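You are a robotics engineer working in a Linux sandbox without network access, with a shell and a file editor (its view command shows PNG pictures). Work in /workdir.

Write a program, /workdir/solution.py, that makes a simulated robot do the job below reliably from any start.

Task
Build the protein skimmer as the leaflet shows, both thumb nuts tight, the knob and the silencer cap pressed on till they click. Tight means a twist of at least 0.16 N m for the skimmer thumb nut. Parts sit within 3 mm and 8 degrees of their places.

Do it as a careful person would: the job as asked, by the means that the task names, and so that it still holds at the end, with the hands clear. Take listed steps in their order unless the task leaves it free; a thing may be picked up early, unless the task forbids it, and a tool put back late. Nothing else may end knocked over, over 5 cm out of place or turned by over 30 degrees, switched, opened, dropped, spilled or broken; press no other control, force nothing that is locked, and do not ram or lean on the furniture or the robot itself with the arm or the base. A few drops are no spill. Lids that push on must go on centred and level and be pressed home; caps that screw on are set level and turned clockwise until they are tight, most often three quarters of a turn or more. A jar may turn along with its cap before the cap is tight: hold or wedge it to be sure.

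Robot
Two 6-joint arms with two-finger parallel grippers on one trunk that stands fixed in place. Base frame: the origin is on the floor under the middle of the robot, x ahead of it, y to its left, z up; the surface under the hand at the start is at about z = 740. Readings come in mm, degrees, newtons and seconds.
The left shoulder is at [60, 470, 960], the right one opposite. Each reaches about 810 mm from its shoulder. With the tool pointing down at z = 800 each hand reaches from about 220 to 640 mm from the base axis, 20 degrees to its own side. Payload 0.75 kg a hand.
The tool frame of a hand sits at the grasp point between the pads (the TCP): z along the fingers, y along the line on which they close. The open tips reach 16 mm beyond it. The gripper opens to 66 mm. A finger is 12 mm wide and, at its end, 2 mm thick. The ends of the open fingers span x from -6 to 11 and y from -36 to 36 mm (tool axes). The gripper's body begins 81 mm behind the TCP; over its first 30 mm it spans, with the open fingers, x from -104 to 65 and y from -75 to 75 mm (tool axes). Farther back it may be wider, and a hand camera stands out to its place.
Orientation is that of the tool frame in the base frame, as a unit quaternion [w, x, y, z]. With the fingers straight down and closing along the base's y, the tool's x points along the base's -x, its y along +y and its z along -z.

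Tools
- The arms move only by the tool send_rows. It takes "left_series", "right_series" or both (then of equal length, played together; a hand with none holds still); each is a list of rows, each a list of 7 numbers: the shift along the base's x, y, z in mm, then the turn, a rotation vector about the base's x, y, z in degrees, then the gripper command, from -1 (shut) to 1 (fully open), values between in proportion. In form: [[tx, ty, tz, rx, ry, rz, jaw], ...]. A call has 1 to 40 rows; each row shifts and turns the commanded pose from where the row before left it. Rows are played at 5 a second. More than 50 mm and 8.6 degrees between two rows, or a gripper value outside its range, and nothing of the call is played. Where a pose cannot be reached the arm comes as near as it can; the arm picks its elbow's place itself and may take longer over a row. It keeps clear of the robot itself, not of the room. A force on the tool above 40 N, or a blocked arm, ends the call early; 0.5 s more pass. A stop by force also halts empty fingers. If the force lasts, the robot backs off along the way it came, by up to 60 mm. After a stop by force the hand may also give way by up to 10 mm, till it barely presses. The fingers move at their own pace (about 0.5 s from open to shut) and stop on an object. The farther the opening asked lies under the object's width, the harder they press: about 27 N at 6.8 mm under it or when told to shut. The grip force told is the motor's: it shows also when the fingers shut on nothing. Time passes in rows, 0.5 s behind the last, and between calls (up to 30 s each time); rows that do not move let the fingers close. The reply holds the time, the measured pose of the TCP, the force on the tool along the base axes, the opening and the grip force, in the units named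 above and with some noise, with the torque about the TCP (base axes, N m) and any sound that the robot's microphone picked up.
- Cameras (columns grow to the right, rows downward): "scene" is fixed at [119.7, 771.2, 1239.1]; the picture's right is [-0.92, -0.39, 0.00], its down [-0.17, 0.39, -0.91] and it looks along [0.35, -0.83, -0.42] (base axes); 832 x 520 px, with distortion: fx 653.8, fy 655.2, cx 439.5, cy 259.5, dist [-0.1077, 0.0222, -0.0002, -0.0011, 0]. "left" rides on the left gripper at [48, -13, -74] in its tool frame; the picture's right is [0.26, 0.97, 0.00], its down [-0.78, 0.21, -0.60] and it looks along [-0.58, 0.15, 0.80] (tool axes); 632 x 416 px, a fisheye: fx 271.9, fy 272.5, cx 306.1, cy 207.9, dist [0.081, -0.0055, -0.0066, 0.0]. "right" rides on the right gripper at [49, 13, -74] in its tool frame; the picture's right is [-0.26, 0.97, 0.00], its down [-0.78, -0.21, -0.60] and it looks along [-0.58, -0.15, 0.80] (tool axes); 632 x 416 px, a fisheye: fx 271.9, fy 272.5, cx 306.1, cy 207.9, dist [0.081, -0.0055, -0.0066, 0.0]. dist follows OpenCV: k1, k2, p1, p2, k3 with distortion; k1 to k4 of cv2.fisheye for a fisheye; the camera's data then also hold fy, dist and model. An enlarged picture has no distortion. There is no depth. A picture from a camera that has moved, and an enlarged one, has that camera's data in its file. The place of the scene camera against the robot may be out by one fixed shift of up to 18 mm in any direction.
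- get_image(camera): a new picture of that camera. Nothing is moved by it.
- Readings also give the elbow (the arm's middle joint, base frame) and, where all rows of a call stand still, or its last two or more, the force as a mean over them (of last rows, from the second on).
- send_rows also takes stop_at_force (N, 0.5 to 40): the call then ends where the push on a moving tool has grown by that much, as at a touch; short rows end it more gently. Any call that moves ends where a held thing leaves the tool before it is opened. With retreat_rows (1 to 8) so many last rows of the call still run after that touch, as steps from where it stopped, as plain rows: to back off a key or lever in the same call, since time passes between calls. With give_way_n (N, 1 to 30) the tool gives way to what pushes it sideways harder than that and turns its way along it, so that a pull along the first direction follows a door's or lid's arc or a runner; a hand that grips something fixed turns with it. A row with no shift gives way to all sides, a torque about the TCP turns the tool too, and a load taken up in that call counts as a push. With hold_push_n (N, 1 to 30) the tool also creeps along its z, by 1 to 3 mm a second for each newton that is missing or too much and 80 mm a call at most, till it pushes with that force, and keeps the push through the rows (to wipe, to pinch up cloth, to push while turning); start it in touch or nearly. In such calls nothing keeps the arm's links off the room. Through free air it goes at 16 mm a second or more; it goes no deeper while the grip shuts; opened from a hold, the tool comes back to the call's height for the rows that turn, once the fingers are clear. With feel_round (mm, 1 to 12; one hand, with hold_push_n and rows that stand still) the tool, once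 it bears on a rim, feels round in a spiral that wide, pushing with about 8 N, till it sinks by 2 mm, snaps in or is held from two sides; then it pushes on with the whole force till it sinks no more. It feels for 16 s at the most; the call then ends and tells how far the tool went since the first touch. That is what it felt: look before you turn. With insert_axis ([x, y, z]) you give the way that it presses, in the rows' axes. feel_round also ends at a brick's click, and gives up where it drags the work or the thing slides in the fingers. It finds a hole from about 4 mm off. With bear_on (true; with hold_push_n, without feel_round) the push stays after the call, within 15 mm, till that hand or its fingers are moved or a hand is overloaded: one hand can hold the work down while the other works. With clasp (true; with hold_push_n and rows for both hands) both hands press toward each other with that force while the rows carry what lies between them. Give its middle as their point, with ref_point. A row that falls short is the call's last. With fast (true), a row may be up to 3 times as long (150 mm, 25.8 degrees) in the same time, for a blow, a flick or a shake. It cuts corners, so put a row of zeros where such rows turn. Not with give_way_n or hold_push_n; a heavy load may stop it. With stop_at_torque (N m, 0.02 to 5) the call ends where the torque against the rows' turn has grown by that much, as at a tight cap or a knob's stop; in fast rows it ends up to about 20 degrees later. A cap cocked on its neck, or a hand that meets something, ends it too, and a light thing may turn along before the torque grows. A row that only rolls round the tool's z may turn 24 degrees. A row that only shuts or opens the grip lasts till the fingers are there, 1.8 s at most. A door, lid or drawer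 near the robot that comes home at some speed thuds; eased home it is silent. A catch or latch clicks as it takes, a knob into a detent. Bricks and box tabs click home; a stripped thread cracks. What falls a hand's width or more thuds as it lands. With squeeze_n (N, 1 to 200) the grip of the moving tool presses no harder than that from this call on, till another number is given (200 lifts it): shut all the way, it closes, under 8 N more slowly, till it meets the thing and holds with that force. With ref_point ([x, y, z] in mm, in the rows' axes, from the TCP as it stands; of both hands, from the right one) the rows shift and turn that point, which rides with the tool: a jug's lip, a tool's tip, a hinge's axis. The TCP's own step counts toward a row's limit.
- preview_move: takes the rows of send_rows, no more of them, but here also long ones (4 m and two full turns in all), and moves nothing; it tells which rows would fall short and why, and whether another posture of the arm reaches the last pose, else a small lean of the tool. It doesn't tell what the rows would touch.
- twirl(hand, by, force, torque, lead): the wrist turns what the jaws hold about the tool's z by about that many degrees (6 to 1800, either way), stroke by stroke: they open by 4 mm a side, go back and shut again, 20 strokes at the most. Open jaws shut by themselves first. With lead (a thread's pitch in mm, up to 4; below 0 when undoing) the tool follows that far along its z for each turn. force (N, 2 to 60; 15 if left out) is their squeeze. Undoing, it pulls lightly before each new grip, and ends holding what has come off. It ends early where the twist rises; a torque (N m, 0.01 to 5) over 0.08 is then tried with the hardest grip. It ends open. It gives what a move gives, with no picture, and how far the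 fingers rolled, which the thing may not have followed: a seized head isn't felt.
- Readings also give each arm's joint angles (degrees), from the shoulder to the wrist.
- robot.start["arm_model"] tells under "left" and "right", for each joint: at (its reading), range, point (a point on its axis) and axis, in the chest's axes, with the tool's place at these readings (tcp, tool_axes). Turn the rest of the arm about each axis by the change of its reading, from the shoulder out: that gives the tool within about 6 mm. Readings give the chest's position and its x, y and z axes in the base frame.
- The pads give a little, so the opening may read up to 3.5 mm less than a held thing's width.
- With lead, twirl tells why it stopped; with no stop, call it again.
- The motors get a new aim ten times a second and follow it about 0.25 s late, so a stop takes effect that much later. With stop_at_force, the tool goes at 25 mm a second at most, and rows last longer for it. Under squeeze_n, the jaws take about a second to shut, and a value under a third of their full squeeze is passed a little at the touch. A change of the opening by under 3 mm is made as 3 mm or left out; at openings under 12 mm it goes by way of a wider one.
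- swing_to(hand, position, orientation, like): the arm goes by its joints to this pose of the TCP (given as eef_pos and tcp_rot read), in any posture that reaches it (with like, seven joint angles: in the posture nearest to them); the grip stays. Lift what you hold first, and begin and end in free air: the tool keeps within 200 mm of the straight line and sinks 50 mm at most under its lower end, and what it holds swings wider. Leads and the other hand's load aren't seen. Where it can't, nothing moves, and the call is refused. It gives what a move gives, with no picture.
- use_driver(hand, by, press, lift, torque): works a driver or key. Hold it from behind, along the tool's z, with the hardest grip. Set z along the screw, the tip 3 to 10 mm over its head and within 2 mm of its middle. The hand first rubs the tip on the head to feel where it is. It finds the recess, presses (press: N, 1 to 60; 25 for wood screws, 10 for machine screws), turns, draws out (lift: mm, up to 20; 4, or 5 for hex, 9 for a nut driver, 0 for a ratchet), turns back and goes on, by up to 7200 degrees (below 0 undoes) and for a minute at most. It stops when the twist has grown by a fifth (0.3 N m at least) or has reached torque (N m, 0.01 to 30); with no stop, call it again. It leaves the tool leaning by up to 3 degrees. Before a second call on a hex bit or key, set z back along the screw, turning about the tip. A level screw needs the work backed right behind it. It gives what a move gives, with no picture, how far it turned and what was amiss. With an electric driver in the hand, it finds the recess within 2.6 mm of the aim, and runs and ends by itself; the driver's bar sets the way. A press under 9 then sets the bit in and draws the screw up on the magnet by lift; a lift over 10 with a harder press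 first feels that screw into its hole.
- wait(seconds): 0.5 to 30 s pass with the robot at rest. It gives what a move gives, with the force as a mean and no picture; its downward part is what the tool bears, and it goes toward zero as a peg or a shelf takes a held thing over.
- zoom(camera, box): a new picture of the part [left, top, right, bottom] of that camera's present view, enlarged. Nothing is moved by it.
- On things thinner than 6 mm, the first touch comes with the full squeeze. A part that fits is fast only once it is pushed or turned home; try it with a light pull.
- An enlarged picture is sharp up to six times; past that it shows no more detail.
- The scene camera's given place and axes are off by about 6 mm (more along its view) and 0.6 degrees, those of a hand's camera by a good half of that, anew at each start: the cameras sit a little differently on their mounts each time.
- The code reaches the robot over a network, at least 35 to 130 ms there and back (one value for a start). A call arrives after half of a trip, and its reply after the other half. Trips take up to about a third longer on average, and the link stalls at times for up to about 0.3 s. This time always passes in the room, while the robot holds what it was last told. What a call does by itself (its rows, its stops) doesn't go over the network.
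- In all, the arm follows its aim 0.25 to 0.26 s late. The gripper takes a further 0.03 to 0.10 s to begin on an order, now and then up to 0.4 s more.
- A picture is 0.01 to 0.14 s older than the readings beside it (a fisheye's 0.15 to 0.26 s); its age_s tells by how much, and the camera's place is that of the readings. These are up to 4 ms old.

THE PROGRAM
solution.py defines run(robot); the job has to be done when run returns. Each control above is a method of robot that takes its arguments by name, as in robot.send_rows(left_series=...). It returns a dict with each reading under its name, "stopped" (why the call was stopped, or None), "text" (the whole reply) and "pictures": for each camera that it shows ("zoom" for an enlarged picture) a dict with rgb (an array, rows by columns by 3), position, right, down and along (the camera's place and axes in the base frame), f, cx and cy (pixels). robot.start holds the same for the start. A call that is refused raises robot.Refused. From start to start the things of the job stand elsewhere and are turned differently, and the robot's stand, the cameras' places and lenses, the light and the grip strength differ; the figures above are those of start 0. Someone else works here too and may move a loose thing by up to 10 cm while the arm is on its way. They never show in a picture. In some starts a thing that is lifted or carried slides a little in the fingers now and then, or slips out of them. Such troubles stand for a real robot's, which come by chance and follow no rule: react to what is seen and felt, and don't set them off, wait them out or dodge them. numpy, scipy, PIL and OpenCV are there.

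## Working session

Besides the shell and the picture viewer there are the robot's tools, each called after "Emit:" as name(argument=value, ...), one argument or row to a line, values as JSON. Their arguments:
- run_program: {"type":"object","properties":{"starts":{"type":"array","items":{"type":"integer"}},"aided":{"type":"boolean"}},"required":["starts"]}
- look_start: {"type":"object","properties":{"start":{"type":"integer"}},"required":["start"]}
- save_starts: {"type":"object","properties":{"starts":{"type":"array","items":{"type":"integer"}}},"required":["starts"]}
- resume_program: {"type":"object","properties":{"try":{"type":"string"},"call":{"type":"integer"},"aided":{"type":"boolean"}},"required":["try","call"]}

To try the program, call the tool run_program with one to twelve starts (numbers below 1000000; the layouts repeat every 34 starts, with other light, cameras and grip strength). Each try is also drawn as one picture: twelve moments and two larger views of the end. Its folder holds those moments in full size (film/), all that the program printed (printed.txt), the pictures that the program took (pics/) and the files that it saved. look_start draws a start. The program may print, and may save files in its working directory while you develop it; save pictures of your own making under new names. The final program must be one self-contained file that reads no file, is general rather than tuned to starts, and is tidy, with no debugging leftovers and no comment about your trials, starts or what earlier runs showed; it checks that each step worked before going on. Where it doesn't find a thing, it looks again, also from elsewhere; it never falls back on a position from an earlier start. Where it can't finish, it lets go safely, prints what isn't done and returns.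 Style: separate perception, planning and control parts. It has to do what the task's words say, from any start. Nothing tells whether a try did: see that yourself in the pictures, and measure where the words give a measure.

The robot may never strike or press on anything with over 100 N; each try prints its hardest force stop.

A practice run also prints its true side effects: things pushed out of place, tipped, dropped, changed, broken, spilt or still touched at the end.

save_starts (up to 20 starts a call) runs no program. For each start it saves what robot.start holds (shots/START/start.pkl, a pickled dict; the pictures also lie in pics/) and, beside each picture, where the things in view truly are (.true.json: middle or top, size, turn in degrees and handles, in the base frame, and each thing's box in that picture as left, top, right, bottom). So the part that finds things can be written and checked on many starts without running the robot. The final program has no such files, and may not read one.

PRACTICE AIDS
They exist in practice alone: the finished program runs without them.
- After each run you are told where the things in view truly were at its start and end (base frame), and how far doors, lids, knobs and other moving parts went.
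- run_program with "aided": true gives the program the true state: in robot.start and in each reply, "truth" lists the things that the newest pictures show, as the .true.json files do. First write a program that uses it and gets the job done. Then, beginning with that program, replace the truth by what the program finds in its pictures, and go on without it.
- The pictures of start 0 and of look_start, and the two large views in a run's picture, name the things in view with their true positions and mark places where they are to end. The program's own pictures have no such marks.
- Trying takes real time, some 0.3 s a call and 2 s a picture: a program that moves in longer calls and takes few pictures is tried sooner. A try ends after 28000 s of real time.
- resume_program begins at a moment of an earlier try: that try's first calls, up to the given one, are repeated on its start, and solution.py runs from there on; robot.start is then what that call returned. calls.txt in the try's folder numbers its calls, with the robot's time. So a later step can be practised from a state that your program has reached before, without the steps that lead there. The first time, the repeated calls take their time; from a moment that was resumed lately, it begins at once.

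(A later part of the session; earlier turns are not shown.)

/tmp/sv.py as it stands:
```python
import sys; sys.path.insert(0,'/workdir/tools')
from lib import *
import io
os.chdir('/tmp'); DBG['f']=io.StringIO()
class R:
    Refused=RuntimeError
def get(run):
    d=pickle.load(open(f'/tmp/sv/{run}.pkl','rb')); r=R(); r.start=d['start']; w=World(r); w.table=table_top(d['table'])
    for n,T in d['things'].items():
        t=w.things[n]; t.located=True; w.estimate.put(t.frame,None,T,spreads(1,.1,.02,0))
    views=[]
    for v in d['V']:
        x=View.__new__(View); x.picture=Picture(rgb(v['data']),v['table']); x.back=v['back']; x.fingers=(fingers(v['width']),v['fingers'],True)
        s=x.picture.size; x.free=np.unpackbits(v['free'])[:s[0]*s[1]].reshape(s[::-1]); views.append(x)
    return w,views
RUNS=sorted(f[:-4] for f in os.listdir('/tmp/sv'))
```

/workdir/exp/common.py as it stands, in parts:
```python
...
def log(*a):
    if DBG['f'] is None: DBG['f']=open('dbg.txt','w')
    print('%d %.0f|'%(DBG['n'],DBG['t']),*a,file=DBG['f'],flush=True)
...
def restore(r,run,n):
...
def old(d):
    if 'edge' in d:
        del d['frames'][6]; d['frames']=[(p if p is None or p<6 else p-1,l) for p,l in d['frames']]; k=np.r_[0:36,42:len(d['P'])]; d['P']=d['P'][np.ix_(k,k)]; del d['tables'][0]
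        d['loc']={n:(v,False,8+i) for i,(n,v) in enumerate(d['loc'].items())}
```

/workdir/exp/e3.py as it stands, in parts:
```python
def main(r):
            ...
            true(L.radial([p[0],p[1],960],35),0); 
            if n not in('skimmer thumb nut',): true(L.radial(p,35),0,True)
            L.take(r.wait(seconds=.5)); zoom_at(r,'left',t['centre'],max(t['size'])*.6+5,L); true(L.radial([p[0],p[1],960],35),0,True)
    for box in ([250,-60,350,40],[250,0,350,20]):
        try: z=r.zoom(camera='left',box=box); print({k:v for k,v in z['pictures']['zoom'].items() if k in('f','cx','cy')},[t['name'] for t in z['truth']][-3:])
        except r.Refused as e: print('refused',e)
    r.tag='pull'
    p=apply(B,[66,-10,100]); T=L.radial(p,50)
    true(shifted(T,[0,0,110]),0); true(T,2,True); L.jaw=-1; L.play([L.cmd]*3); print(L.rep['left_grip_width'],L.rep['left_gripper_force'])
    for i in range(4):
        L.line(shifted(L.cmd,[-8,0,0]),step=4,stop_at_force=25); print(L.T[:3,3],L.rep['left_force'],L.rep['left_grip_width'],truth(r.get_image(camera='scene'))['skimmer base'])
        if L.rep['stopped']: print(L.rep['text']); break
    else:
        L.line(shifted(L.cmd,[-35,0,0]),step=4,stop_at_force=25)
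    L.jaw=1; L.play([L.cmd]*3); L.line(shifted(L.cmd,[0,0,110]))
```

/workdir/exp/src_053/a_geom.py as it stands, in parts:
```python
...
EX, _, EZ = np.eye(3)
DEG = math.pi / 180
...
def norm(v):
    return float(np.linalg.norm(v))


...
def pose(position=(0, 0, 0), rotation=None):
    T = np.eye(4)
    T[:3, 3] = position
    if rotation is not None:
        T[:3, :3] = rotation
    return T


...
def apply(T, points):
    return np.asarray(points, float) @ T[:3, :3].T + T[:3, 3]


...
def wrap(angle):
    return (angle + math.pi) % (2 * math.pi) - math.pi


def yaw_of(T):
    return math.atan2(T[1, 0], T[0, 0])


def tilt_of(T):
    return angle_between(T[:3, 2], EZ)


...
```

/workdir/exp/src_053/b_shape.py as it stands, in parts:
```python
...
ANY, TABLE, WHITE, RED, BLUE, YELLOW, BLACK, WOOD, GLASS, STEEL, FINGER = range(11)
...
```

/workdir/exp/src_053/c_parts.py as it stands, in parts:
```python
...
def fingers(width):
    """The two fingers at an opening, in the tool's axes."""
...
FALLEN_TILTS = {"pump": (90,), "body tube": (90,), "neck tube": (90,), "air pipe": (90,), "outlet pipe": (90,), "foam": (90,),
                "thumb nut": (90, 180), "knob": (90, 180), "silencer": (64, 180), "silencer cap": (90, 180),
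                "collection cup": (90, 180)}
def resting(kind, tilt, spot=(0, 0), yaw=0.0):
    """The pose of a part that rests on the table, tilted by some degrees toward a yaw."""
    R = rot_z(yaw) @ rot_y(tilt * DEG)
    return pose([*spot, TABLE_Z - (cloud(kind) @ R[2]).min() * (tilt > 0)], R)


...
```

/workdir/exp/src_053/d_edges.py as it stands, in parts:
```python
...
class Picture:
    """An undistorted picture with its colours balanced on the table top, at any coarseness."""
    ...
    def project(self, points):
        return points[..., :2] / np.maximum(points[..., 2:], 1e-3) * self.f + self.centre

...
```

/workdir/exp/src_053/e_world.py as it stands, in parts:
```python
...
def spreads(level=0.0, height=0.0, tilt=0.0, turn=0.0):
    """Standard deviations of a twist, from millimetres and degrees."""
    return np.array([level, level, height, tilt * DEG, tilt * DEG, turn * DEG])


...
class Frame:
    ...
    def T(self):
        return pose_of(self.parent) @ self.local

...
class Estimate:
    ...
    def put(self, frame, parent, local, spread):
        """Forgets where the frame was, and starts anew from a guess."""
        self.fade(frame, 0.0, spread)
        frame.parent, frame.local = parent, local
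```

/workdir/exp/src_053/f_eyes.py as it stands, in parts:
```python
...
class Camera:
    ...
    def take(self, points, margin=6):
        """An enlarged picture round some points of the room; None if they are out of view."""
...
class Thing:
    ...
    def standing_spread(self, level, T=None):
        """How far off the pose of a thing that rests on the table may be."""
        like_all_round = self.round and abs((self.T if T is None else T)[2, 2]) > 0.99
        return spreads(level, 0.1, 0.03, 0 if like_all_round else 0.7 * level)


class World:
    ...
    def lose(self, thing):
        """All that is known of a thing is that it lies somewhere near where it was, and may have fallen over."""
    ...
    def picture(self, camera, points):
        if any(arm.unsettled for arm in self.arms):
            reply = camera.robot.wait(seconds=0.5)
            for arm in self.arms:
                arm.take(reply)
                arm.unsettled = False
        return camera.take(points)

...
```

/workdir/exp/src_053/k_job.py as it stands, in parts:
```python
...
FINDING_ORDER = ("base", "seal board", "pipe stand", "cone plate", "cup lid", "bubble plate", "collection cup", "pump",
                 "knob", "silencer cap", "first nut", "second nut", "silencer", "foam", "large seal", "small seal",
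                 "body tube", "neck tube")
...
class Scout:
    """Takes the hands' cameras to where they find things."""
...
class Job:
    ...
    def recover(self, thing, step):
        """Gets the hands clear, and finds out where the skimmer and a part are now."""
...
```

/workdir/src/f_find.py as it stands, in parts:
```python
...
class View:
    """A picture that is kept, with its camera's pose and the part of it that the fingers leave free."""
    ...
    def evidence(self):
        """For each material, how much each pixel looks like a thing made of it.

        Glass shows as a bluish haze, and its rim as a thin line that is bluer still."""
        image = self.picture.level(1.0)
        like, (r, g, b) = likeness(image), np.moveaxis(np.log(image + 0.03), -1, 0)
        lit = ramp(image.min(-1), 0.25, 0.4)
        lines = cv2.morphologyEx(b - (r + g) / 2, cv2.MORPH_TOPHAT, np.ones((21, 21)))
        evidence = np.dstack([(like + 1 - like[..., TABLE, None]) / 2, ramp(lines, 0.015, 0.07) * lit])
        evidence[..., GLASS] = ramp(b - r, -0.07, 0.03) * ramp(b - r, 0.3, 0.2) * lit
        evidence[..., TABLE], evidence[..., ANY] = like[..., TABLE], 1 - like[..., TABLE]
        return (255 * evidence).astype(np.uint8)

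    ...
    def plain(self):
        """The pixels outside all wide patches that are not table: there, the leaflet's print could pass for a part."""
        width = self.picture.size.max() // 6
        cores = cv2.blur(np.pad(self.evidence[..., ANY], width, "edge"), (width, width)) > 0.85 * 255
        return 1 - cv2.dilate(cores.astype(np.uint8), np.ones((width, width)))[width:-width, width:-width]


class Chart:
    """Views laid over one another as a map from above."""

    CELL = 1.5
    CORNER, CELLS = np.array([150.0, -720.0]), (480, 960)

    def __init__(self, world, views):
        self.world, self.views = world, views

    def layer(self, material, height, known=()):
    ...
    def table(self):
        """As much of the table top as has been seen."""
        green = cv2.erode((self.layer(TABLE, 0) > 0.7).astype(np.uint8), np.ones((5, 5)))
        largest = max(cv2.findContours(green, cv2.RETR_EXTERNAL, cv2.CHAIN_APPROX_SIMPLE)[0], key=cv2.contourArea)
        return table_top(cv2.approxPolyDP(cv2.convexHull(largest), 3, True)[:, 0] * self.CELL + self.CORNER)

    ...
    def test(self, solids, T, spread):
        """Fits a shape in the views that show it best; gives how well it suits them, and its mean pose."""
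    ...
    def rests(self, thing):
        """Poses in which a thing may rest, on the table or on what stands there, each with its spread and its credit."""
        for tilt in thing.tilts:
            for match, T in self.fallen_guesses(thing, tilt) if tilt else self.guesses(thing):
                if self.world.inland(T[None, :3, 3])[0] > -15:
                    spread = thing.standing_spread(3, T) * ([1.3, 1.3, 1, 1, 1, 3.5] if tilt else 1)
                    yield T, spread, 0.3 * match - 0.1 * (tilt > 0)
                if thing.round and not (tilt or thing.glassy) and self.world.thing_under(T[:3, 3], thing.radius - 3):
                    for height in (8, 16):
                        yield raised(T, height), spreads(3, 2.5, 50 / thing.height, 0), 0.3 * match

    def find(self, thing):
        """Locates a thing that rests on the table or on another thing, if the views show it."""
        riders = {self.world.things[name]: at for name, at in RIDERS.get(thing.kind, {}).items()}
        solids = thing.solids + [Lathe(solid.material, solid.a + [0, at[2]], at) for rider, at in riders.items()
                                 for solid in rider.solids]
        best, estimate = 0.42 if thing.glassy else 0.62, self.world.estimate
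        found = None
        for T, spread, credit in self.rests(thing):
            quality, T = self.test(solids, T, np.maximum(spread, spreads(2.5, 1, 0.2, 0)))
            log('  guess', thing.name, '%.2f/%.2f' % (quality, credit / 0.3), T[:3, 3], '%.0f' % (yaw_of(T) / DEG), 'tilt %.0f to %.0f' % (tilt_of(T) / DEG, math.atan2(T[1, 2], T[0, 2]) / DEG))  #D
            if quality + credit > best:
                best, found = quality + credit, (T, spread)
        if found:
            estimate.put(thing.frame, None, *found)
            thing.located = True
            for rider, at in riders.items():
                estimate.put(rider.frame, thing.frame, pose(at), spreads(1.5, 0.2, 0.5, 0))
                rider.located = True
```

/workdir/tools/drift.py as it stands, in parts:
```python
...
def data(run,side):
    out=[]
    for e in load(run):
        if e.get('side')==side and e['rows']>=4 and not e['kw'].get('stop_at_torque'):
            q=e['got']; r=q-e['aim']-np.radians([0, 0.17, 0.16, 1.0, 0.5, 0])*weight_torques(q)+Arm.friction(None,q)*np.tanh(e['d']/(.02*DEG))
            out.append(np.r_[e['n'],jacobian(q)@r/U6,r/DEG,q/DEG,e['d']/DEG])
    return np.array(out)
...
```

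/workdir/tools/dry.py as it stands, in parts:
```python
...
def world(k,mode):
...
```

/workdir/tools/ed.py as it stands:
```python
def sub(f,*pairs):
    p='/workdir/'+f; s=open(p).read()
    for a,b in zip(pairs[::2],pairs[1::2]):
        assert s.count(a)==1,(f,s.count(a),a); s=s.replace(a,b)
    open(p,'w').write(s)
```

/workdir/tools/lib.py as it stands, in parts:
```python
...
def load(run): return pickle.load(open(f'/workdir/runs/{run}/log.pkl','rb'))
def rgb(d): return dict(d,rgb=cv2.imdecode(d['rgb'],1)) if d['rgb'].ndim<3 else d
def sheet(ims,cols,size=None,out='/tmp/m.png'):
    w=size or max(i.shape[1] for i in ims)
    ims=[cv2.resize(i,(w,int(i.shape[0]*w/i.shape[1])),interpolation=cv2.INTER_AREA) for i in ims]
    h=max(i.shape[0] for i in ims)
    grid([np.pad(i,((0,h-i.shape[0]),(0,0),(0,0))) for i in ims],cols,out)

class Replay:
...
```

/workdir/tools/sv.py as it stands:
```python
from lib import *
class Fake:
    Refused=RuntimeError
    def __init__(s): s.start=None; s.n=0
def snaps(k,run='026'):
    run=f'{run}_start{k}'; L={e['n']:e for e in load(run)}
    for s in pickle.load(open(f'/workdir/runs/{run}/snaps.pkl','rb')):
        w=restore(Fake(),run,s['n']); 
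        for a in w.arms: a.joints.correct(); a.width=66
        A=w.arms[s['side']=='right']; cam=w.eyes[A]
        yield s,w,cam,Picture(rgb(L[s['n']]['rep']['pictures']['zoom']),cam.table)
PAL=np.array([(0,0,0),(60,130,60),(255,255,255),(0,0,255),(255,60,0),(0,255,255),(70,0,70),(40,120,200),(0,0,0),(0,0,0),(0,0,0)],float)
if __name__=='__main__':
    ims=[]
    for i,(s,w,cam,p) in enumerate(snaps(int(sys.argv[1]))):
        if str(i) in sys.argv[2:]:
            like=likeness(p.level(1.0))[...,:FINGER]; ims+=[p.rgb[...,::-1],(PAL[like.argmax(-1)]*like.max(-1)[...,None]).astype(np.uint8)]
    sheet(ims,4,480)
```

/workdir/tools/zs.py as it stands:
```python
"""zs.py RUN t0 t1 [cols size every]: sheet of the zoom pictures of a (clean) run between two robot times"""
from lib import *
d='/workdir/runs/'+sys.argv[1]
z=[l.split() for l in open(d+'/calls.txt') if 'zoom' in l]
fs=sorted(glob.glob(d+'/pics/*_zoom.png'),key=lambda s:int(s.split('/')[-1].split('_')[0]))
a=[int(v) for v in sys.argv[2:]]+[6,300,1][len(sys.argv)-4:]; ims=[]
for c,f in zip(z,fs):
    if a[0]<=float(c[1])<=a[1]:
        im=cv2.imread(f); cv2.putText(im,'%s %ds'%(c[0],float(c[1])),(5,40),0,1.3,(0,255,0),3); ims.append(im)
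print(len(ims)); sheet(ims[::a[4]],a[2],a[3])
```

```bash
cd /workdir && grep -E "CHECKPOINT lost (body|neck|collection)" runs/049_*/dbg.txt | cut -c6-; cat > /tmp/t9.py <<'E'
from sv import *
import re
os.makedirs('/tmp/fv',exist_ok=True)
p0=Picture.__init__
def pi(s,data,table):
    p0(s,data,table); s.data=dict(data,rgb=cv2.imencode('.jpg',data['rgb'],[1,97,7,0x111111])[1]); s.table0=table
Picture.__init__=pi
v0=View.__init__
def vi(s,camera,picture): v0(s,camera,picture); s.width=camera.arm.width
View.__init__=vi
for f in sorted(glob.glob('/workdir/runs/049_*/dbg.txt')):
    run=f.split('/')[-2]
    for n,name in re.findall(r'(\d+) \d+\| CHECKPOINT lost (.*)',open(f).read()):
        n=int(n); r=Replay(run); r.start=None
        w=restore(r,run,n); r.k=n; J=Job(w); t=w.things[name]; got=[]
        for a in w.arms: a.take(r.L[n]['rep'] if 'left_grip_width' in r.L[n]['rep'] else r.L[n-1]['rep']); a.unsettled=False
        if t.located: print(run,n,name,'located'); continue
        w.lose(t); last=t.T.copy()
        def fm(s,views): got[:]=views; return False
        Scout.find_missing=fm
        try: J.recover(t,None)
        except Exception as e: err=repr(e)[:60]
        print(run,n,name,len(got),err,flush=True)
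        if got:
            V=[dict(data=v.picture.data,table=v.picture.table0,back=v.back,fingers=v.fingers[1],width=v.width,free=np.packbits(v.free)) for v in got]
            pickle.dump(dict(V=V,things={k:x.T for k,x in w.things.items() if x.located},table=w.table[0].corners[::2,:2],start=r.start,last=last),open(f'/tmp/fv/{run}_{n}_{name}.pkl','wb'))
E
cd /tmp; python3 t9.py 2>&1 | tail -50
```

```text
049_start34/dbg.txt:151 223| CHECKPOINT lost collection cup
049_start34/dbg.txt:236 354| CHECKPOINT lost body tube
049_start34/dbg.txt:268 396| CHECKPOINT lost body tube
049_start35/dbg.txt:96 142| CHECKPOINT lost collection cup
049_start35/dbg.txt:245 383| CHECKPOINT lost neck tube
049_start36/dbg.txt:262 378| CHECKPOINT lost neck tube
049_start37/dbg.txt:103 147| CHECKPOINT lost body tube
049_start37/dbg.txt:140 193| CHECKPOINT lost body tube
049_start38/dbg.txt:97 144| CHECKPOINT lost neck tube
049_start38/dbg.txt:363 589| CHECKPOINT lost collection cup
049_start39/dbg.txt:121 176| CHECKPOINT lost neck tube
049_start39/dbg.txt:241 332| CHECKPOINT lost collection cup
049_start40/dbg.txt:188 269| CHECKPOINT lost collection cup
049_start41/dbg.txt:173 253| CHECKPOINT lost collection cup
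049_start34 105 knob 2 AssertionError((120, 'wait', 'send_rows'))
049_start34 151 collection cup 2 AssertionError((166, 'wait', 'send_rows'))
049_start34 198 foam 2 AssertionError((213, 'wait', 'send_rows'))
049_start34 236 body tube 2 AssertionError((252, 'wait', 'send_rows'))
049_start34 268 body tube 3 AssertionError((286, 'wait', 'send_rows'))
049_start35 96 collection cup 2 AssertionError((111, 'wait', 'send_rows'))
049_start35 149 pump 2 AssertionError((164, 'wait', 'send_rows'))
049_start35 200 silencer cap 2 AssertionError((216, 'wait', 'send_rows'))
049_start35 245 neck tube 2 AssertionError((260, 'wait', 'send_rows'))
049_start35 374 knob 1 AssertionError((386, 'wait', 'send_rows'))
049_start36 103 pump 2 AssertionError((118, 'wait', 'send_rows'))
049_start36 149 first nut 2 AssertionError((164, 'wait', 'send_rows'))
049_start36 182 second nut 2 AssertionError((198, 'wait', 'send_rows'))
049_start36 232 first nut 2 AssertionError((247, 'wait', 'send_rows'))
049_start36 262 neck tube 2 AssertionError((277, 'wait', 'send_rows'))
049_start37 103 body tube 2 AssertionError((118, 'wait', 'send_rows'))
049_start37 140 body tube 2 AssertionError((155, 'wait', 'send_rows'))
049_start37 208 silencer 2 AssertionError((223, 'wait', 'send_rows'))
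049_start37 283 silencer 2 AssertionError((298, 'wait', 'send_rows'))
049_start37 397 silencer 2 AssertionError((412, 'wait', 'send_rows'))
049_start38 97 neck tube 1 AssertionError((109, 'wait', 'send_rows'))
049_start38 201 knob 2 AssertionError((216, 'wait', 'send_rows'))
049_start38 232 silencer cap 2 AssertionError((247, 'wait', 'send_rows'))
049_start38 272 foam 1 AssertionError((284, 'wait', 'send_rows'))
049_start38 363 collection cup 2 AssertionError((378, 'wait', 'send_rows'))
049_start39 95 first nut 2 AssertionError((110, 'wait', 'send_rows'))
049_start39 121 neck tube located
049_start39 193 knob 2 AssertionError((208, 'wait', 'send_rows'))
049_start39 241 collection cup 2 AssertionError((257, 'wait', 'send_rows'))
049_start39 292 foam 2 AssertionError((307, 'wait', 'send_rows'))
049_start40 97 silencer 2 AssertionError((112, 'wait', 'send_rows'))
049_start40 146 silencer 2 AssertionError((161, 'wait', 'send_rows'))
049_start40 188 collection cup 2 AssertionError((203, 'wait', 'send_rows'))
049_start40 257 pump 2 AssertionError((272, 'wait', 'send_rows'))
049_start40 300 silencer cap located
049_start41 104 foam 2 AssertionError((120, 'wait', 'send_rows'))
049_start41 173 collection cup 2 AssertionError((188, 'wait', 'send_rows'))
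049_start41 255 pump 2 AssertionError((270, 'wait', 'send_rows'))
049_start41 306 first nut 2 AssertionError((322, 'wait', 'send_rows'))
049_start41 337 second nut 2 AssertionError((352, 'wait', 'send_rows'))
```

```bash
cd /workdir && python3 - <<'E'
import sys; sys.path.insert(0,'tools')
from ed import sub
sub('src/f_find.py',
'''        for tilt in thing.tilts:
            for match, T in''','''        trust = 0.6 if thing.glassy else 0.3
        for tilt in thing.tilts:
            for match, T in''',
'yield T, spread, 0.3 * match - 0.1 * (tilt > 0)','yield T, spread, trust * match - 0.1 * (tilt > 0)',
'spreads(3, 2.5, 50 / thing.height, 0), 0.3 * match','spreads(3, 2.5, 50 / thing.height, 0), trust * match',
'0.42 if thing.glassy else 0.62','0.53 if thing.glassy else 0.62',
"(quality, credit / 0.3)","(quality, credit)")
E
cat > /tmp/t10.py <<'E'
from sv import *
import sv
ims=[]
lay0=Chart.layer
for f in sorted(glob.glob('/tmp/fv/*.pkl')):
    name=f[:-4].split('_')[-1]
    if not name.startswith(tuple(sys.argv[1:])): continue
    w,V=get('../fv/'+os.path.basename(f)[:-4]); t=w.things[name]; t.tilts=(0,*FALLEN_TILTS.get(t.kind,()))
    print(os.path.basename(f),len(V))
    for mode in 'any','max','haze':
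        def layer(s,m,h,known=()):
            if m!=ANY or mode=='any': return lay0(s,m,h,known)
            return lay0(s,GLASS,h,known) if mode=='haze' else np.maximum(lay0(s,GLASS,h,known),lay0(s,ANY,h,known))
        Chart.layer=layer; C=Chart(w,V[:1]); out=[]
        for T,sp,cr in list(C.rests(t)):
            q,T=C.test(t.solids,T,np.maximum(sp,spreads(2.5,1,.2,0))); out.append((q+cr,q,cr,*T[:2,3],tilt_of(T)/DEG,math.atan2(T[1,2],T[0,2])/DEG))
        print('  ',mode,' | '.join('%.2f=%.2f+%.2f (%.0f,%.0f) %.0f>%.0f'%o for o in sorted(out)[::-1][:4]),flush=True)
    ims.append(np.ascontiguousarray(V[0].picture.rgb[...,::-1]))
sheet(ims,4,400)
E
cd /tmp; time python3 t10.py body neck coll
```

```text
049_start34_151_collection cup.pkl 2
   any 0.78=0.49+0.29 (392,-245) 90>-37 | 0.58=0.29+0.29 (442,-283) 90>143 | 0.56=0.47+0.09 (643,-270) 0>0 | 0.52=0.23+0.29 (429,-240) 90>-128
   max 0.84=0.49+0.36 (392,-245) 90>-37 | 0.76=0.49+0.27 (392,-245) 90>-37 | 0.76=0.49+0.27 (391,-245) 90>-37 | 0.65=0.29+0.36 (444,-280) 90>144
   haze 0.91=0.49+0.42 (392,-245) 90>-37 | 0.71=0.29+0.42 (444,-280) 90>144 | 0.64=0.23+0.41 (429,-240) 90>-128 | 0.64=0.23+0.41 (398,-278) 90>51
049_start34_236_body tube.pkl 2
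   any 0.62=0.48+0.14 (401,336) 0>0
   max 0.62=0.48+0.14 (401,336) 0>0 | 0.32=0.26+0.07 (421,293) 90>58 | 0.32=0.26+0.07 (476,391) 90>-116 | 0.32=0.22+0.10 (375,341) 90>-10
   haze 0.62=0.48+0.14 (401,336) 0>0 | 0.32=0.26+0.07 (421,293) 90>58 | 0.32=0.26+0.07 (476,391) 90>-116 | 0.32=0.22+0.10 (375,341) 90>-10
049_start34_268_body tube.pkl 3
   any 0.66=0.46+0.20 (339,322) 90>64 | 0.66=0.46+0.20 (388,420) 90>-116 | 0.44=0.30+0.14 (331,326) 90>62 | 0.41=0.28+0.12 (377,425) 90>-112
   max 0.81=0.47+0.35 (339,322) 90>64 | 0.81=0.46+0.35 (388,420) 90>-116
   haze 0.81=0.47+0.35 (339,322) 90>64 | 0.81=0.46+0.35 (388,420) 90>-116
049_start35_245_neck tube.pkl 2
   any 0.60=0.50+0.10 (397,-133) 90>6 | 0.58=0.48+0.10 (463,-127) 90>-175 | 0.56=0.46+0.10 (396,-136) 90>9 | 0.55=0.44+0.11 (452,-128) 90>-175
   max 0.77=0.50+0.26 (460,-127) 90>-174 | 0.77=0.50+0.26 (396,-134) 90>6 | 0.69=0.50+0.19 (459,-127) 90>-174 | 0.66=0.46+0.20 (396,-136) 90>9
   haze 0.77=0.50+0.26 (460,-127) 90>-174 | 0.77=0.50+0.26 (396,-134) 90>6 | 0.69=0.50+0.19 (459,-127) 90>-174 | 0.66=0.46+0.20 (396,-136) 90>9
049_start35_96_collection cup.pkl 2
   any 0.65=0.39+0.25 (453,-473) 90>-155 | 0.57=0.31+0.26 (397,-500) 90>25 | 0.47=0.26+0.21 (400,-498) 90>26 | 0.46=0.22+0.24 (443,-511) 90>121
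   max 0.79=0.39+0.40 (454,-475) 90>-154 | 0.71=0.31+0.40 (397,-500) 90>25 | 0.58=0.21+0.36 (443,-515) 90>119 | 0.56=0.20+0.36 (418,-460) 90>-64
   haze 0.79=0.38+0.41 (453,-473) 90>-155 | 0.72=0.31+0.41 (397,-500) 90>25 | 0.63=0.23+0.40 (444,-513) 90>115 | 0.62=0.22+0.40 (413,-461) 90>-64
049_start36_262_neck tube.pkl 2
   any 0.82=0.58+0.24 (528,461) 90>88 | 0.81=0.57+0.23 (530,524) 90>-92 | 0.77=0.58+0.19 (528,461) 90>88 | 0.74=0.58+0.15 (530,524) 90>-92
   max 0.98=0.58+0.40 (530,524) 90>-92 | 0.97=0.58+0.40 (528,461) 90>88 | 0.37=0.23+0.14 (513,476) 0>0 | 0.33=0.23+0.10 (514,505) 0>0
   haze 0.98=0.58+0.40 (530,524) 90>-92 | 0.97=0.58+0.40 (528,461) 90>88 | 0.37=0.23+0.14 (513,476) 0>0 | 0.33=0.23+0.10 (514,505) 0>0
049_start37_103_body tube.pkl 2
   any 0.94=0.54+0.40 (571,142) 0>0 | 0.46=0.36+0.10 (623,127) 0>0
   max 0.94=0.54+0.40 (571,142) 0>0 | 0.46=0.36+0.10 (623,127) 0>0 | 0.45=0.36+0.10 (621,91) 90>71 | 0.44=0.35+0.10 (654,196) 90>-109
   haze 0.94=0.54+0.40 (571,142) 0>0 | 0.46=0.36+0.10 (623,127) 0>0 | 0.45=0.36+0.10 (621,91) 90>71 | 0.44=0.35+0.10 (654,196) 90>-109
049_start37_140_body tube.pkl 2
   any 0.86=0.52+0.34 (382,483) 90>-107 | 0.86=0.52+0.34 (350,377) 90>73
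   max 0.80=0.52+0.28 (382,483) 90>-107 | 0.80=0.52+0.28 (350,377) 90>73
   haze 0.78=0.52+0.26 (382,483) 90>-107 | 0.78=0.52+0.26 (350,377) 90>73
049_start38_363_collection cup.pkl 2
   any 0.88=0.67+0.21 (531,-481) 180>0 | 0.51=0.22+0.29 (547,-452) 90>-102 | 0.51=0.22+0.29 (545,-510) 90>99 | 0.50=0.21+0.29 (547,-452) 90>-102
   max 0.94=0.67+0.27 (531,-481) 180>0 | 0.53=0.22+0.31 (545,-510) 90>99 | 0.53=0.22+0.31 (547,-452) 90>-102 | 0.53=0.21+0.31 (547,-452) 90>-102
   haze 0.68=0.67+0.02 (530,-481) 180>0 | 0.47=0.19+0.29 (544,-482) 0>0 | 0.20=0.20+0.01 (532,-512) 90>99 | 0.20=0.20+-0.00 (530,-449) 90>-102
049_start38_97_neck tube.pkl 1
   any 0.82=0.52+0.30 (338,-167) 90>97 | 0.82=0.52+0.30 (330,-104) 90>-83 | 0.72=0.52+0.20 (338,-167) 90>97 | 0.50=0.27+0.23 (325,-158) 0>0
   max 0.97=0.52+0.44 (330,-104) 90>-83 | 0.97=0.52+0.44 (338,-167) 90>97 | 0.50=0.27+0.23 (325,-158) 0>0 | 0.40=0.25+0.15 (323,-124) 0>0
   haze 0.97=0.52+0.44 (330,-104) 90>-83 | 0.97=0.52+0.44 (338,-167) 90>97 | 0.50=0.27+0.23 (325,-158) 0>0 | 0.40=0.25+0.15 (323,-124) 0>0
049_start39_241_collection cup.pkl 2
   any 0.78=0.47+0.31 (524,-405) 90>-152 | 0.58=0.27+0.31 (472,-433) 90>27 | 0.58=0.29+0.29 (490,-391) 90>-62 | 0.57=0.28+0.29 (517,-444) 90>118
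   max 0.79=0.47+0.32 (524,-405) 90>-152 | 0.66=0.44+0.22 (524,-405) 90>-152 | 0.60=0.29+0.31 (490,-391) 90>-62 | 0.60=0.28+0.31 (515,-445) 90>118
   haze 0.86=0.47+0.38 (524,-405) 90>-152 | 0.77=0.45+0.32 (524,-405) 90>-152 | 0.67=0.29+0.38 (469,-435) 90>28 | 0.65=0.29+0.36 (517,-444) 90>118
049_start40_188_collection cup.pkl 2
   any 0.84=0.52+0.32 (586,-451) 90>27 | 0.53=0.22+0.31 (623,-459) 90>128 | 0.52=0.21+0.32 (637,-424) 90>-152 | 0.49=0.18+0.31 (580,-413) 90>-51
   max 0.85=0.52+0.33 (586,-451) 90>27 | 0.82=0.52+0.31 (586,-451) 90>27 | 0.54=0.21+0.33 (637,-424) 90>-152 | 0.54=0.21+0.33 (625,-469) 90>113
   haze 0.93=0.52+0.41 (586,-451) 90>27 | 0.64=0.23+0.41 (643,-422) 90>-153 | 0.61=0.21+0.40 (602,-403) 90>-50 | 0.58=0.18+0.40 (635,-465) 90>116
049_start41_173_collection cup.pkl 2
   any 0.86=0.67+0.20 (532,-440) 180>0 | 0.51=0.22+0.29 (527,-409) 90>-58 | 0.51=0.22+0.29 (564,-433) 90>-168 | 0.50=0.21+0.29 (551,-468) 90>107
   max 0.91=0.67+0.24 (532,-440) 180>0 | 0.53=0.24+0.29 (545,-410) 90>-95 | 0.52=0.22+0.31 (551,-469) 90>105 | 0.52=0.21+0.30 (564,-434) 90>-168
   haze 0.67=0.66+0.01 (532,-440) 180>0 | 0.47=0.21+0.26 (546,-439) 0>0 | 0.31=0.21+0.10 (514,-442) 0>0 | 0.21=0.22+-0.00 (551,-468) 90>107
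real	1m44.193s
user	2m0.957s
sys	0m3.130s
```

View /tmp/m.png

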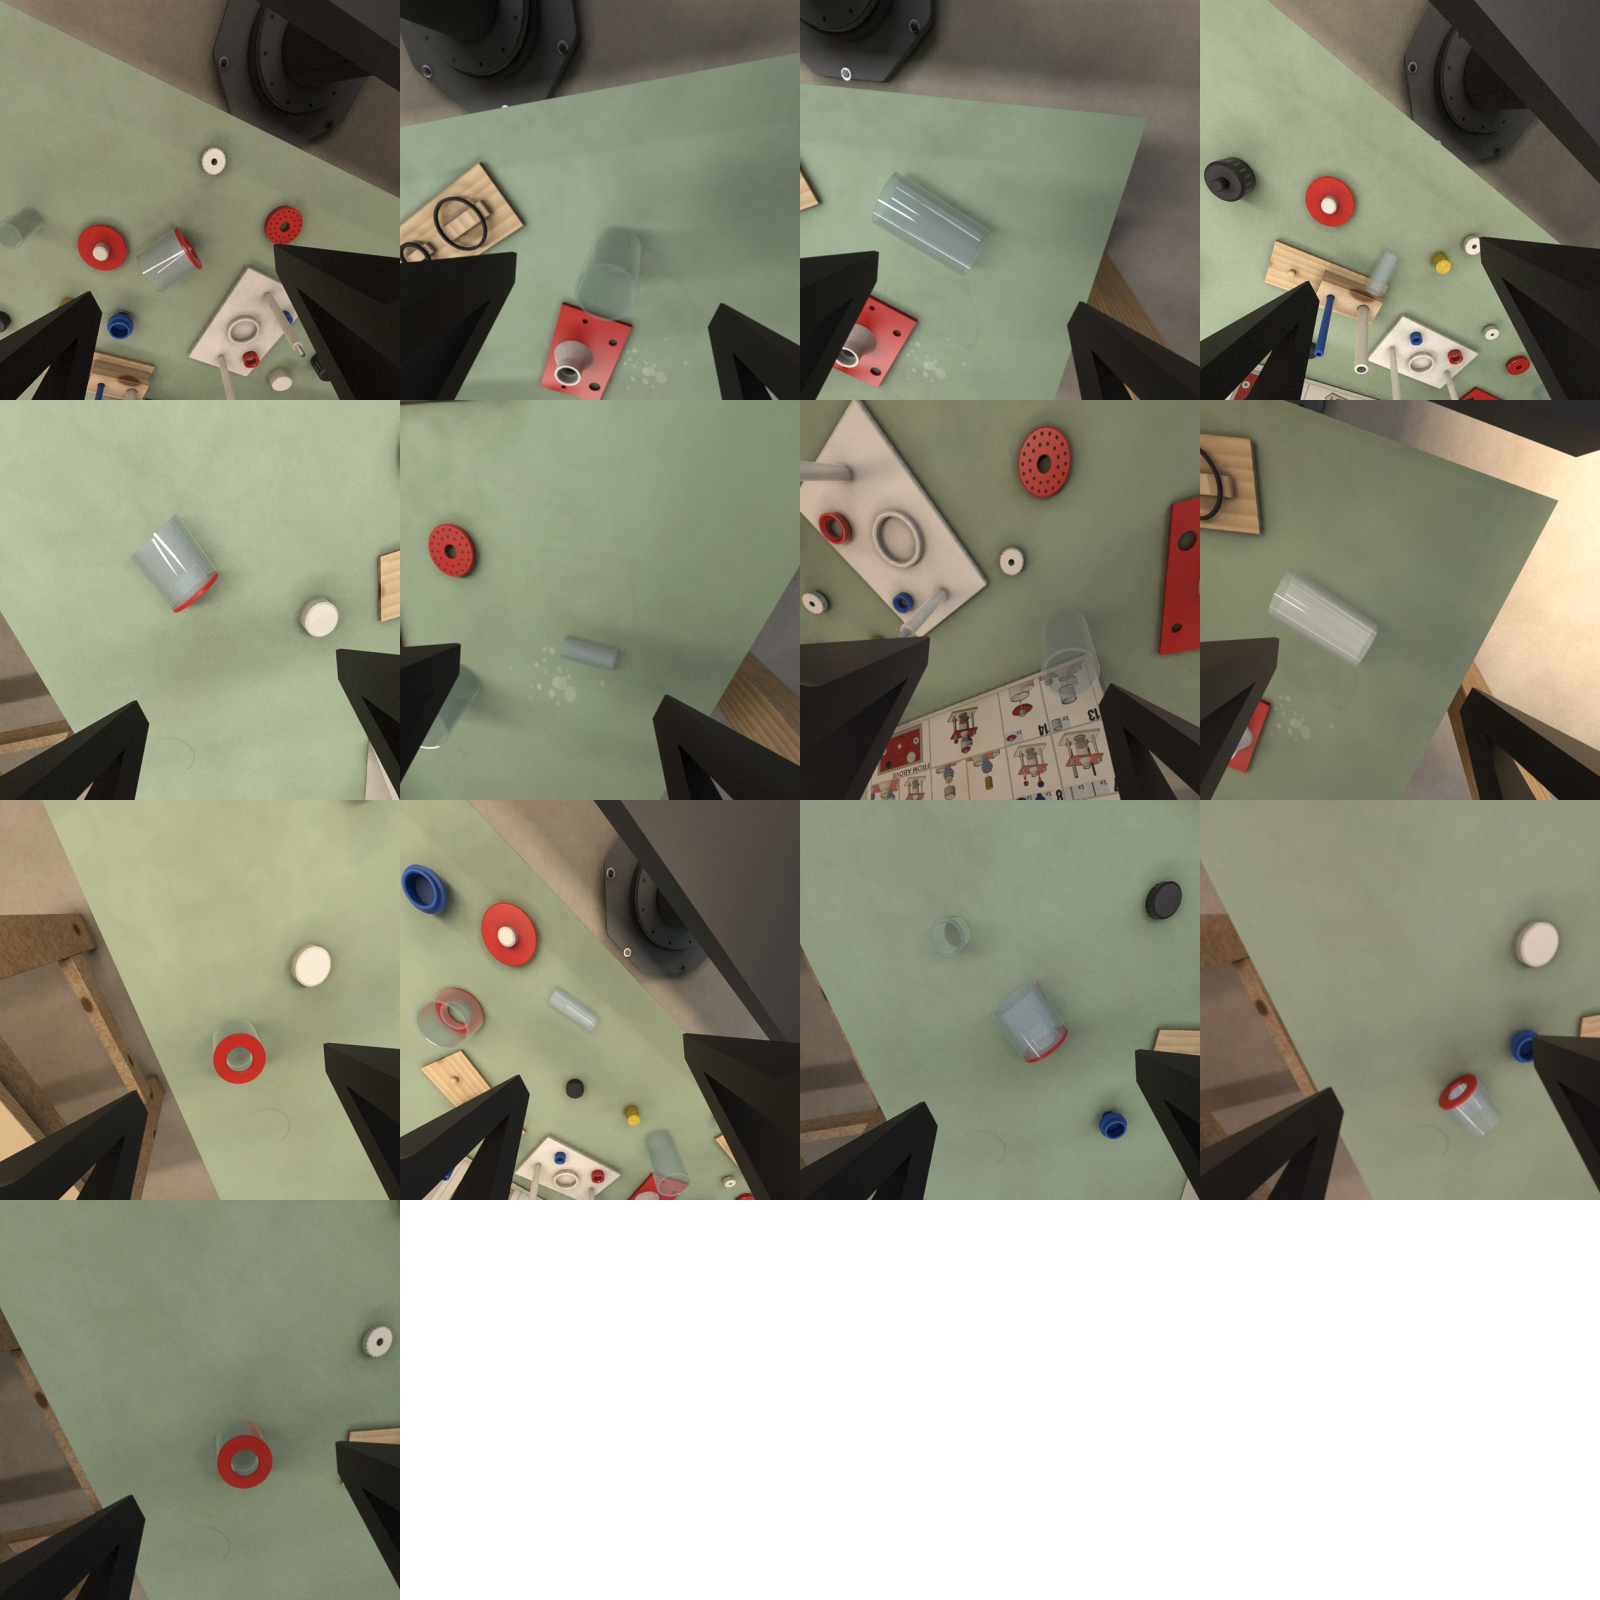

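```bash
cd /workdir && python3 - <<'E'
import sys; sys.path.insert(0,'tools')
from ed import sub
sub('src/f_find.py',
'''        evidence[..., TABLE], evidence[..., ANY] = like[..., TABLE], 1 - like[..., TABLE]
''','''        evidence[..., TABLE], evidence[..., ANY] = like[..., TABLE], np.maximum(1 - like[..., TABLE], evidence[..., GLASS])
''',
'''np.pad(self.evidence[..., ANY], width, "edge"), (width, width)) > 0.85 * 255''','''np.pad(self.evidence[..., TABLE], width, "edge"), (width, width)) < 0.15 * 255''',
'0.53 if thing.glassy else 0.62','0.53 if thing.solids[0].material == GLASS else 0.62',
'if quality + credit > best:','if quality > 0.3 and quality + credit > best:')
E
cat > /tmp/t10.py <<'E'
from sv import *
for f in sorted(glob.glob('/tmp/fv/*.pkl'))[int(sys.argv[1])::2]:
    name=f[:-4].split('_')[-1]
    w,V=get('../fv/'+os.path.basename(f)[:-4]); t=w.things[name]; t.tilts=(0,*FALLEN_TILTS.get(t.kind,()))
    C=Chart(w,V[:1]); out=[]
    for T,sp,cr in list(C.rests(t)):
        q,T=C.test(t.solids,T,np.maximum(sp,spreads(2.5,1,.2,0))); out.append((q+cr,q,cr,*T[:2,3],tilt_of(T)/DEG,math.atan2(T[1,2],T[0,2])/DEG))
    print(os.path.basename(f)[9:-4].ljust(22),' | '.join('%.2f=%.2f+%.2f (%.0f,%.0f) %.0f>%.0f'%o for o in sorted(out)[::-1][:2]),flush=True)
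E
cd /tmp; (OMP_NUM_THREADS=1 python3 t10.py 0 > a.txt 2>&1 &); time OMP_NUM_THREADS=1 python3 t10.py 1 > b.txt; sleep 10; sort a.txt b.txt
```

```text
34_105_knob            0.88=0.71+0.17 (591,-459) 90>-75 | 0.85=0.71+0.14 (591,-459) 90>-75
34_151_collection cup  0.84=0.49+0.36 (392,-245) 90>-37 | 0.76=0.49+0.27 (392,-245) 90>-37
34_198_foam            0.98=0.80+0.18 (533,-394) 90>-169 | 0.98=0.80+0.18 (502,-400) 90>11
34_236_body tube       0.62=0.48+0.14 (401,336) 0>0 | 0.29=0.20+0.09 (374,352) 90>-16
34_268_body tube       0.81=0.47+0.35 (339,322) 90>64 | 0.81=0.46+0.35 (388,420) 90>-116
35_149_pump            0.90=0.77+0.14 (369,41) 90>-19 | 0.87=0.77+0.10 (369,41) 90>-19
35_200_silencer cap    0.84=0.70+0.14 (590,-484) 90>164 | 0.80=0.70+0.10 (590,-484) 90>164
35_245_neck tube       0.77=0.50+0.26 (460,-127) 90>-174 | 0.77=0.50+0.26 (396,-134) 90>6
35_374_knob            1.02=0.74+0.27 (374,-138) 0>0 | 0.99=0.83+0.17 (374,-139) 180>0
35_96_collection cup   0.79=0.39+0.40 (454,-475) 90>-154 | 0.71=0.31+0.40 (397,-500) 90>25
36_103_pump            1.00=0.75+0.26 (290,-34) 0>0 | 0.38=0.29+0.10 (271,-41) 90>29
36_149_first nut       0.87=0.59+0.28 (429,-181) 0>0 | 0.84=0.65+0.19 (430,-180) 180>0
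36_182_second nut      0.68=0.53+0.15 (528,-418) 90>-173 | 0.66=0.53+0.13 (528,-418) 90>-172
36_232_first nut       0.79=0.58+0.21 (468,-120) 0>0 | 0.75=0.63+0.12 (470,-118) 180>0
36_262_neck tube       0.98=0.58+0.40 (530,524) 90>-92 | 0.97=0.58+0.40 (528,461) 90>88
37_103_body tube       0.94=0.54+0.40 (571,142) 0>0 | 0.46=0.36+0.10 (623,127) 0>0
37_140_body tube       0.80=0.52+0.28 (382,483) 90>-107 | 0.80=0.52+0.28 (350,377) 90>73
37_208_silencer        0.77=0.67+0.10 (543,-444) 180>0 | 0.70=0.47+0.23 (539,-445) 0>0
37_283_silencer        0.75=0.66+0.10 (572,-481) 180>0 | 0.72=0.50+0.22 (567,-480) 0>0
37_397_silencer        0.88=0.74+0.14 (543,-462) 64>167 | 0.86=0.74+0.12 (542,-462) 64>167
38_201_knob            1.03=0.75+0.27 (350,-99) 0>0 | 1.00=0.83+0.18 (349,-100) 180>0
38_232_silencer cap    0.93=0.75+0.18 (512,-337) 90>-60 | 0.88=0.75+0.13 (512,-337) 90>-60
38_272_foam            0.94=0.76+0.18 (291,92) 90>-16 | 0.93=0.74+0.19 (322,83) 90>164
38_363_collection cup  0.94=0.67+0.27 (531,-481) 180>0 | 0.53=0.22+0.31 (545,-510) 90>98
38_97_neck tube        0.97=0.52+0.44 (330,-104) 90>-83 | 0.97=0.52+0.44 (338,-167) 90>97
39_193_knob            0.87=0.72+0.15 (430,-262) 90>111 | 0.84=0.73+0.11 (430,-262) 90>112
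39_241_collection cup  0.79=0.47+0.32 (524,-405) 90>-152 | 0.66=0.44+0.22 (524,-405) 90>-152
39_292_foam            0.98=0.80+0.18 (547,-371) 90>-126 | 0.97=0.79+0.18 (528,-397) 90>54
39_95_first nut        0.91=0.62+0.29 (346,27) 0>0 | 0.89=0.71+0.18 (347,25) 180>0
40_146_silencer        0.81=0.66+0.16 (517,-477) 64>-28 | 0.80=0.66+0.14 (517,-477) 64>-29
40_188_collection cup  0.85=0.52+0.33 (586,-451) 90>27 | 0.82=0.52+0.31 (586,-451) 90>27
40_257_pump            0.93=0.80+0.13 (350,483) 90>-29 | 0.89=0.80+0.09 (350,483) 90>-28
40_97_silencer         0.87=0.73+0.14 (515,-263) 64>-164 | 0.85=0.73+0.12 (515,-263) 64>-164
41_104_foam            0.92=0.74+0.18 (323,-79) 90>-89 | 0.92=0.74+0.18 (324,-111) 90>91
41_173_collection cup  0.91=0.67+0.24 (532,-440) 180>0 | 0.53=0.24+0.29 (545,-410) 90>-95
41_255_pump            0.92=0.68+0.24 (422,173) 0>0 | 0.43=0.32+0.10 (410,188) 90>-51
41_306_first nut       0.91=0.62+0.29 (290,-57) 0>0 | 0.82=0.66+0.16 (291,-55) 180>0
41_337_second nut      0.82=0.64+0.18 (549,-481) 90>-53 | 0.81=0.65+0.16 (549,-481) 90>-53
real	0m42.884s
user	0m41.543s
sys	0m1.099s
```

```bash
cd /tmp; cat > /tmp/t11.py <<'E'
from sv import *
res={}
for run in RUNS[::4]:
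    w,V=get(run)
    for name in 'knob','first nut','silencer cap','silencer':
        t=w.things[name]; p=t.T[:3,3].copy(); t.located=False
        v=min(V,key=lambda v:norm(v.picture.project(apply(v.back,p[None]))[0]-[316,260]))
        C=Chart(w,[v]); qs=[]
        for tilt in 0,180:
            T=resting(t.kind,tilt,p[:2]); qs.append(C.test(t.solids,T,np.maximum(t.standing_spread(3,T),spreads(2.5,1,.2,0)))[0])
        res.setdefault(name,[]).append('%.2f/%+.2f'%(qs[0],qs[1]-qs[0])); t.located=True
for k,v in res.items(): print(k,*v)
ims=[]
for f in '35_374_knob','38_201_knob','36_149_first nut','36_232_first nut','39_95_first nut','41_306_first nut':
    w,V=get('../fv/049_start'+f); t=w.things[f.split('_')[-1]]; Chart(w,V[:1]).find(t); v=V[0]
    x,y=v.picture.project(apply(v.back,t.T[None,:3,3]+8*EZ))[0].astype(int); ims.append(np.ascontiguousarray(v.picture.rgb[y-35:y+35,x-35:x+35,::-1]))
sheet([cv2.resize(i,None,fx=4,fy=4,interpolation=cv2.INTER_CUBIC) for i in ims],6,260)
E
python3 t11.py
```

```text
knob 0.78/-0.03 0.78/-0.04 0.80/-0.07 0.80/-0.05 0.83/-0.22 0.75/-0.05 0.75/-0.04 0.73/-0.07 0.77/-0.08 0.74/-0.03 0.78/-0.05 0.76/-0.05 0.78/-0.13
first nut 0.74/-0.12 0.69/-0.15 0.74/-0.12 0.89/-0.24 0.70/-0.11 0.70/-0.12 0.69/-0.13 0.83/-0.11 0.68/-0.14 0.78/-0.18 0.69/-0.12 0.66/-0.10 0.75/-0.22
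silencer cap 0.66/-0.12 0.60/-0.10 0.74/-0.13 0.66/-0.09 0.70/-0.11 0.59/-0.10 0.61/-0.08 0.68/-0.12 0.61/-0.09 0.65/-0.08 0.70/-0.09 0.78/-0.11 0.69/-0.14
silencer 0.80/-0.24 0.80/-0.27 0.72/-0.35 0.80/-0.27 0.77/-0.22 0.77/-0.19 0.75/-0.17 0.78/-0.21 0.81/-0.24 0.78/-0.23 0.81/-0.27 0.76/-0.17 0.77/-0.18
```

View /tmp/m.png

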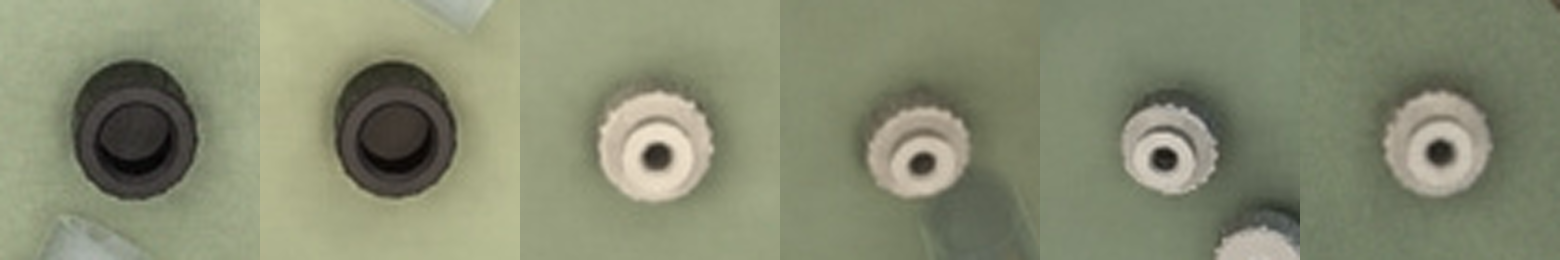

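```bash
cd /workdir && python3 - <<'E'
import sys; sys.path.insert(0,'tools')
from ed import sub
s=open('src/f_find.py').read()
i=s.index("        best, estimate = 0.53")
s=s[:i]+'''        least, estimate, finds = 0.53 if thing.solids[0].material == GLASS else 0.62, self.world.estimate, []
        for T, spread, credit in self.rests(thing):
            quality, T = self.test(solids, T, np.maximum(spread, spreads(2.5, 1, 0.2, 0)))
            log('  guess', thing.name, '%.2f+%.2f' % (quality, credit), T[:3, 3], '%.0f' % (yaw_of(T) / DEG), 'tilt %.0f to %.0f' % (tilt_of(T) / DEG, math.atan2(T[1, 2], T[0, 2]) / DEG))  #D
            if quality > max(0.3, least - credit):
                finds.append(Find(T, spread, quality, credit))
        if finds:
            spot = max(finds, key=lambda find: find.quality + find.credit).T[:2, 3]
            there = [find for find in finds if norm(find.T[:2, 3] - spot) < 10]
            best = max(there, key=lambda find: find.quality + 0.2 * find.credit)
            estimate.put(thing.frame, None, best.T, best.spread)
            thing.located = True
            for rider, at in riders.items():
                estimate.put(rider.frame, thing.frame, pose(at), spreads(1.5, 0.2, 0.5, 0))
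                rider.located = True
'''
open('src/f_find.py','w').write(s)
sub('src/f_find.py','''class Chart:
''','''class Find(NamedTuple):
    """A pose that a thing may have, how well its outline suits the views there, and how much the chart speaks for it."""
    T: np.ndarray
    spread: np.ndarray
    quality: float
    credit: float


class Chart:
''','''"""Locates a thing that rests on the table or on another thing, if the views show it."""''',
'''"""Locates a thing that rests on the table or on another thing; which way up it is, only its outline tells."""''')
E
cat > /tmp/t12.py <<'E'
from sv import *
TR=pickle.load(open('/tmp/tr.pkl','rb'))
for f in sorted(glob.glob('/tmp/fv/*.pkl'))[int(sys.argv[1])::2]:
    name=f[:-4].split('_')[-1]
    w,V=get('../fv/'+os.path.basename(f)[:-4]); t=w.things[name]; t.tilts=(0,*FALLEN_TILTS.get(t.kind,()))
    Chart(w,V[:1]).find(t); print(os.path.basename(f)[9:-4],t.located,'%.0f;'%(tilt_of(t.T)/DEG),end=' ',flush=True)
print()
for run in RUNS[int(sys.argv[1])::2]:
    w,V=get(run); old={n:t.T.copy() for n,t in w.things.items() if t.located}
    for n,p in TR[run].items(): old[n]=pose([*p,740])
    for n,t in w.things.items(): t.located=n=='base'
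    for n in FINDING_ORDER:
        t=w.things[n]
        if not t.located: Chart(w,V).find(t)
    for n,t in w.things.items():
        d=min(norm((t.T-old[m])[:3,3]) for m in ([n] if 'nut' not in n else ['first nut','second nut']))
        if not t.located or d>3 or abs(wrap(yaw_of(t.T)-yaw_of(old[n])))>.05: print(run,n,t.located,t.T[:3,3],old[n][:3,3],flush=True)
print('done')
E
cd /tmp; (OMP_NUM_THREADS=1 python3 t12.py 0 > a.txt 2>&1 &); time OMP_NUM_THREADS=1 python3 t12.py 1 > b.txt 2>&1; sleep 15; cat a.txt b.txt
```

```text
34_105_knob True 90; 34_198_foam True 90; 34_268_body tube True 90; 35_200_silencer cap True 90; 35_374_knob True 180; 36_103_pump True 0; 36_182_second nut True 90; 36_262_neck tube True 90; 37_140_body tube True 90; 37_283_silencer True 180; 38_201_knob True 180; 38_272_foam True 90; 38_97_neck tube True 90; 39_241_collection cup True 90; 39_95_first nut True 180; 40_188_collection cup True 90; 40_97_silencer True 64; 41_173_collection cup True 180; 41_306_first nut True 180; 
done
34_151_collection cup True 90; 34_236_body tube True 0; 35_149_pump True 90; 35_245_neck tube True 90; 35_96_collection cup True 90; 36_149_first nut True 180; 36_232_first nut True 180; 37_103_body tube True 0; 37_208_silencer True 180; 37_397_silencer True 64; 38_232_silencer cap True 90; 38_363_collection cup True 180; 39_193_knob True 90; 39_292_foam True 90; 40_146_silencer True 64; 40_257_pump True 90; 41_104_foam True 90; 41_255_pump True 0; 41_337_second nut True 90; 
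done
real	6m3.289s
user	5m55.492s
sys	0m3.811s
```

```bash
cd /workdir; python3 tools/zs.py 052_start177 1330 1400 5 330 1
```

```text
15
```

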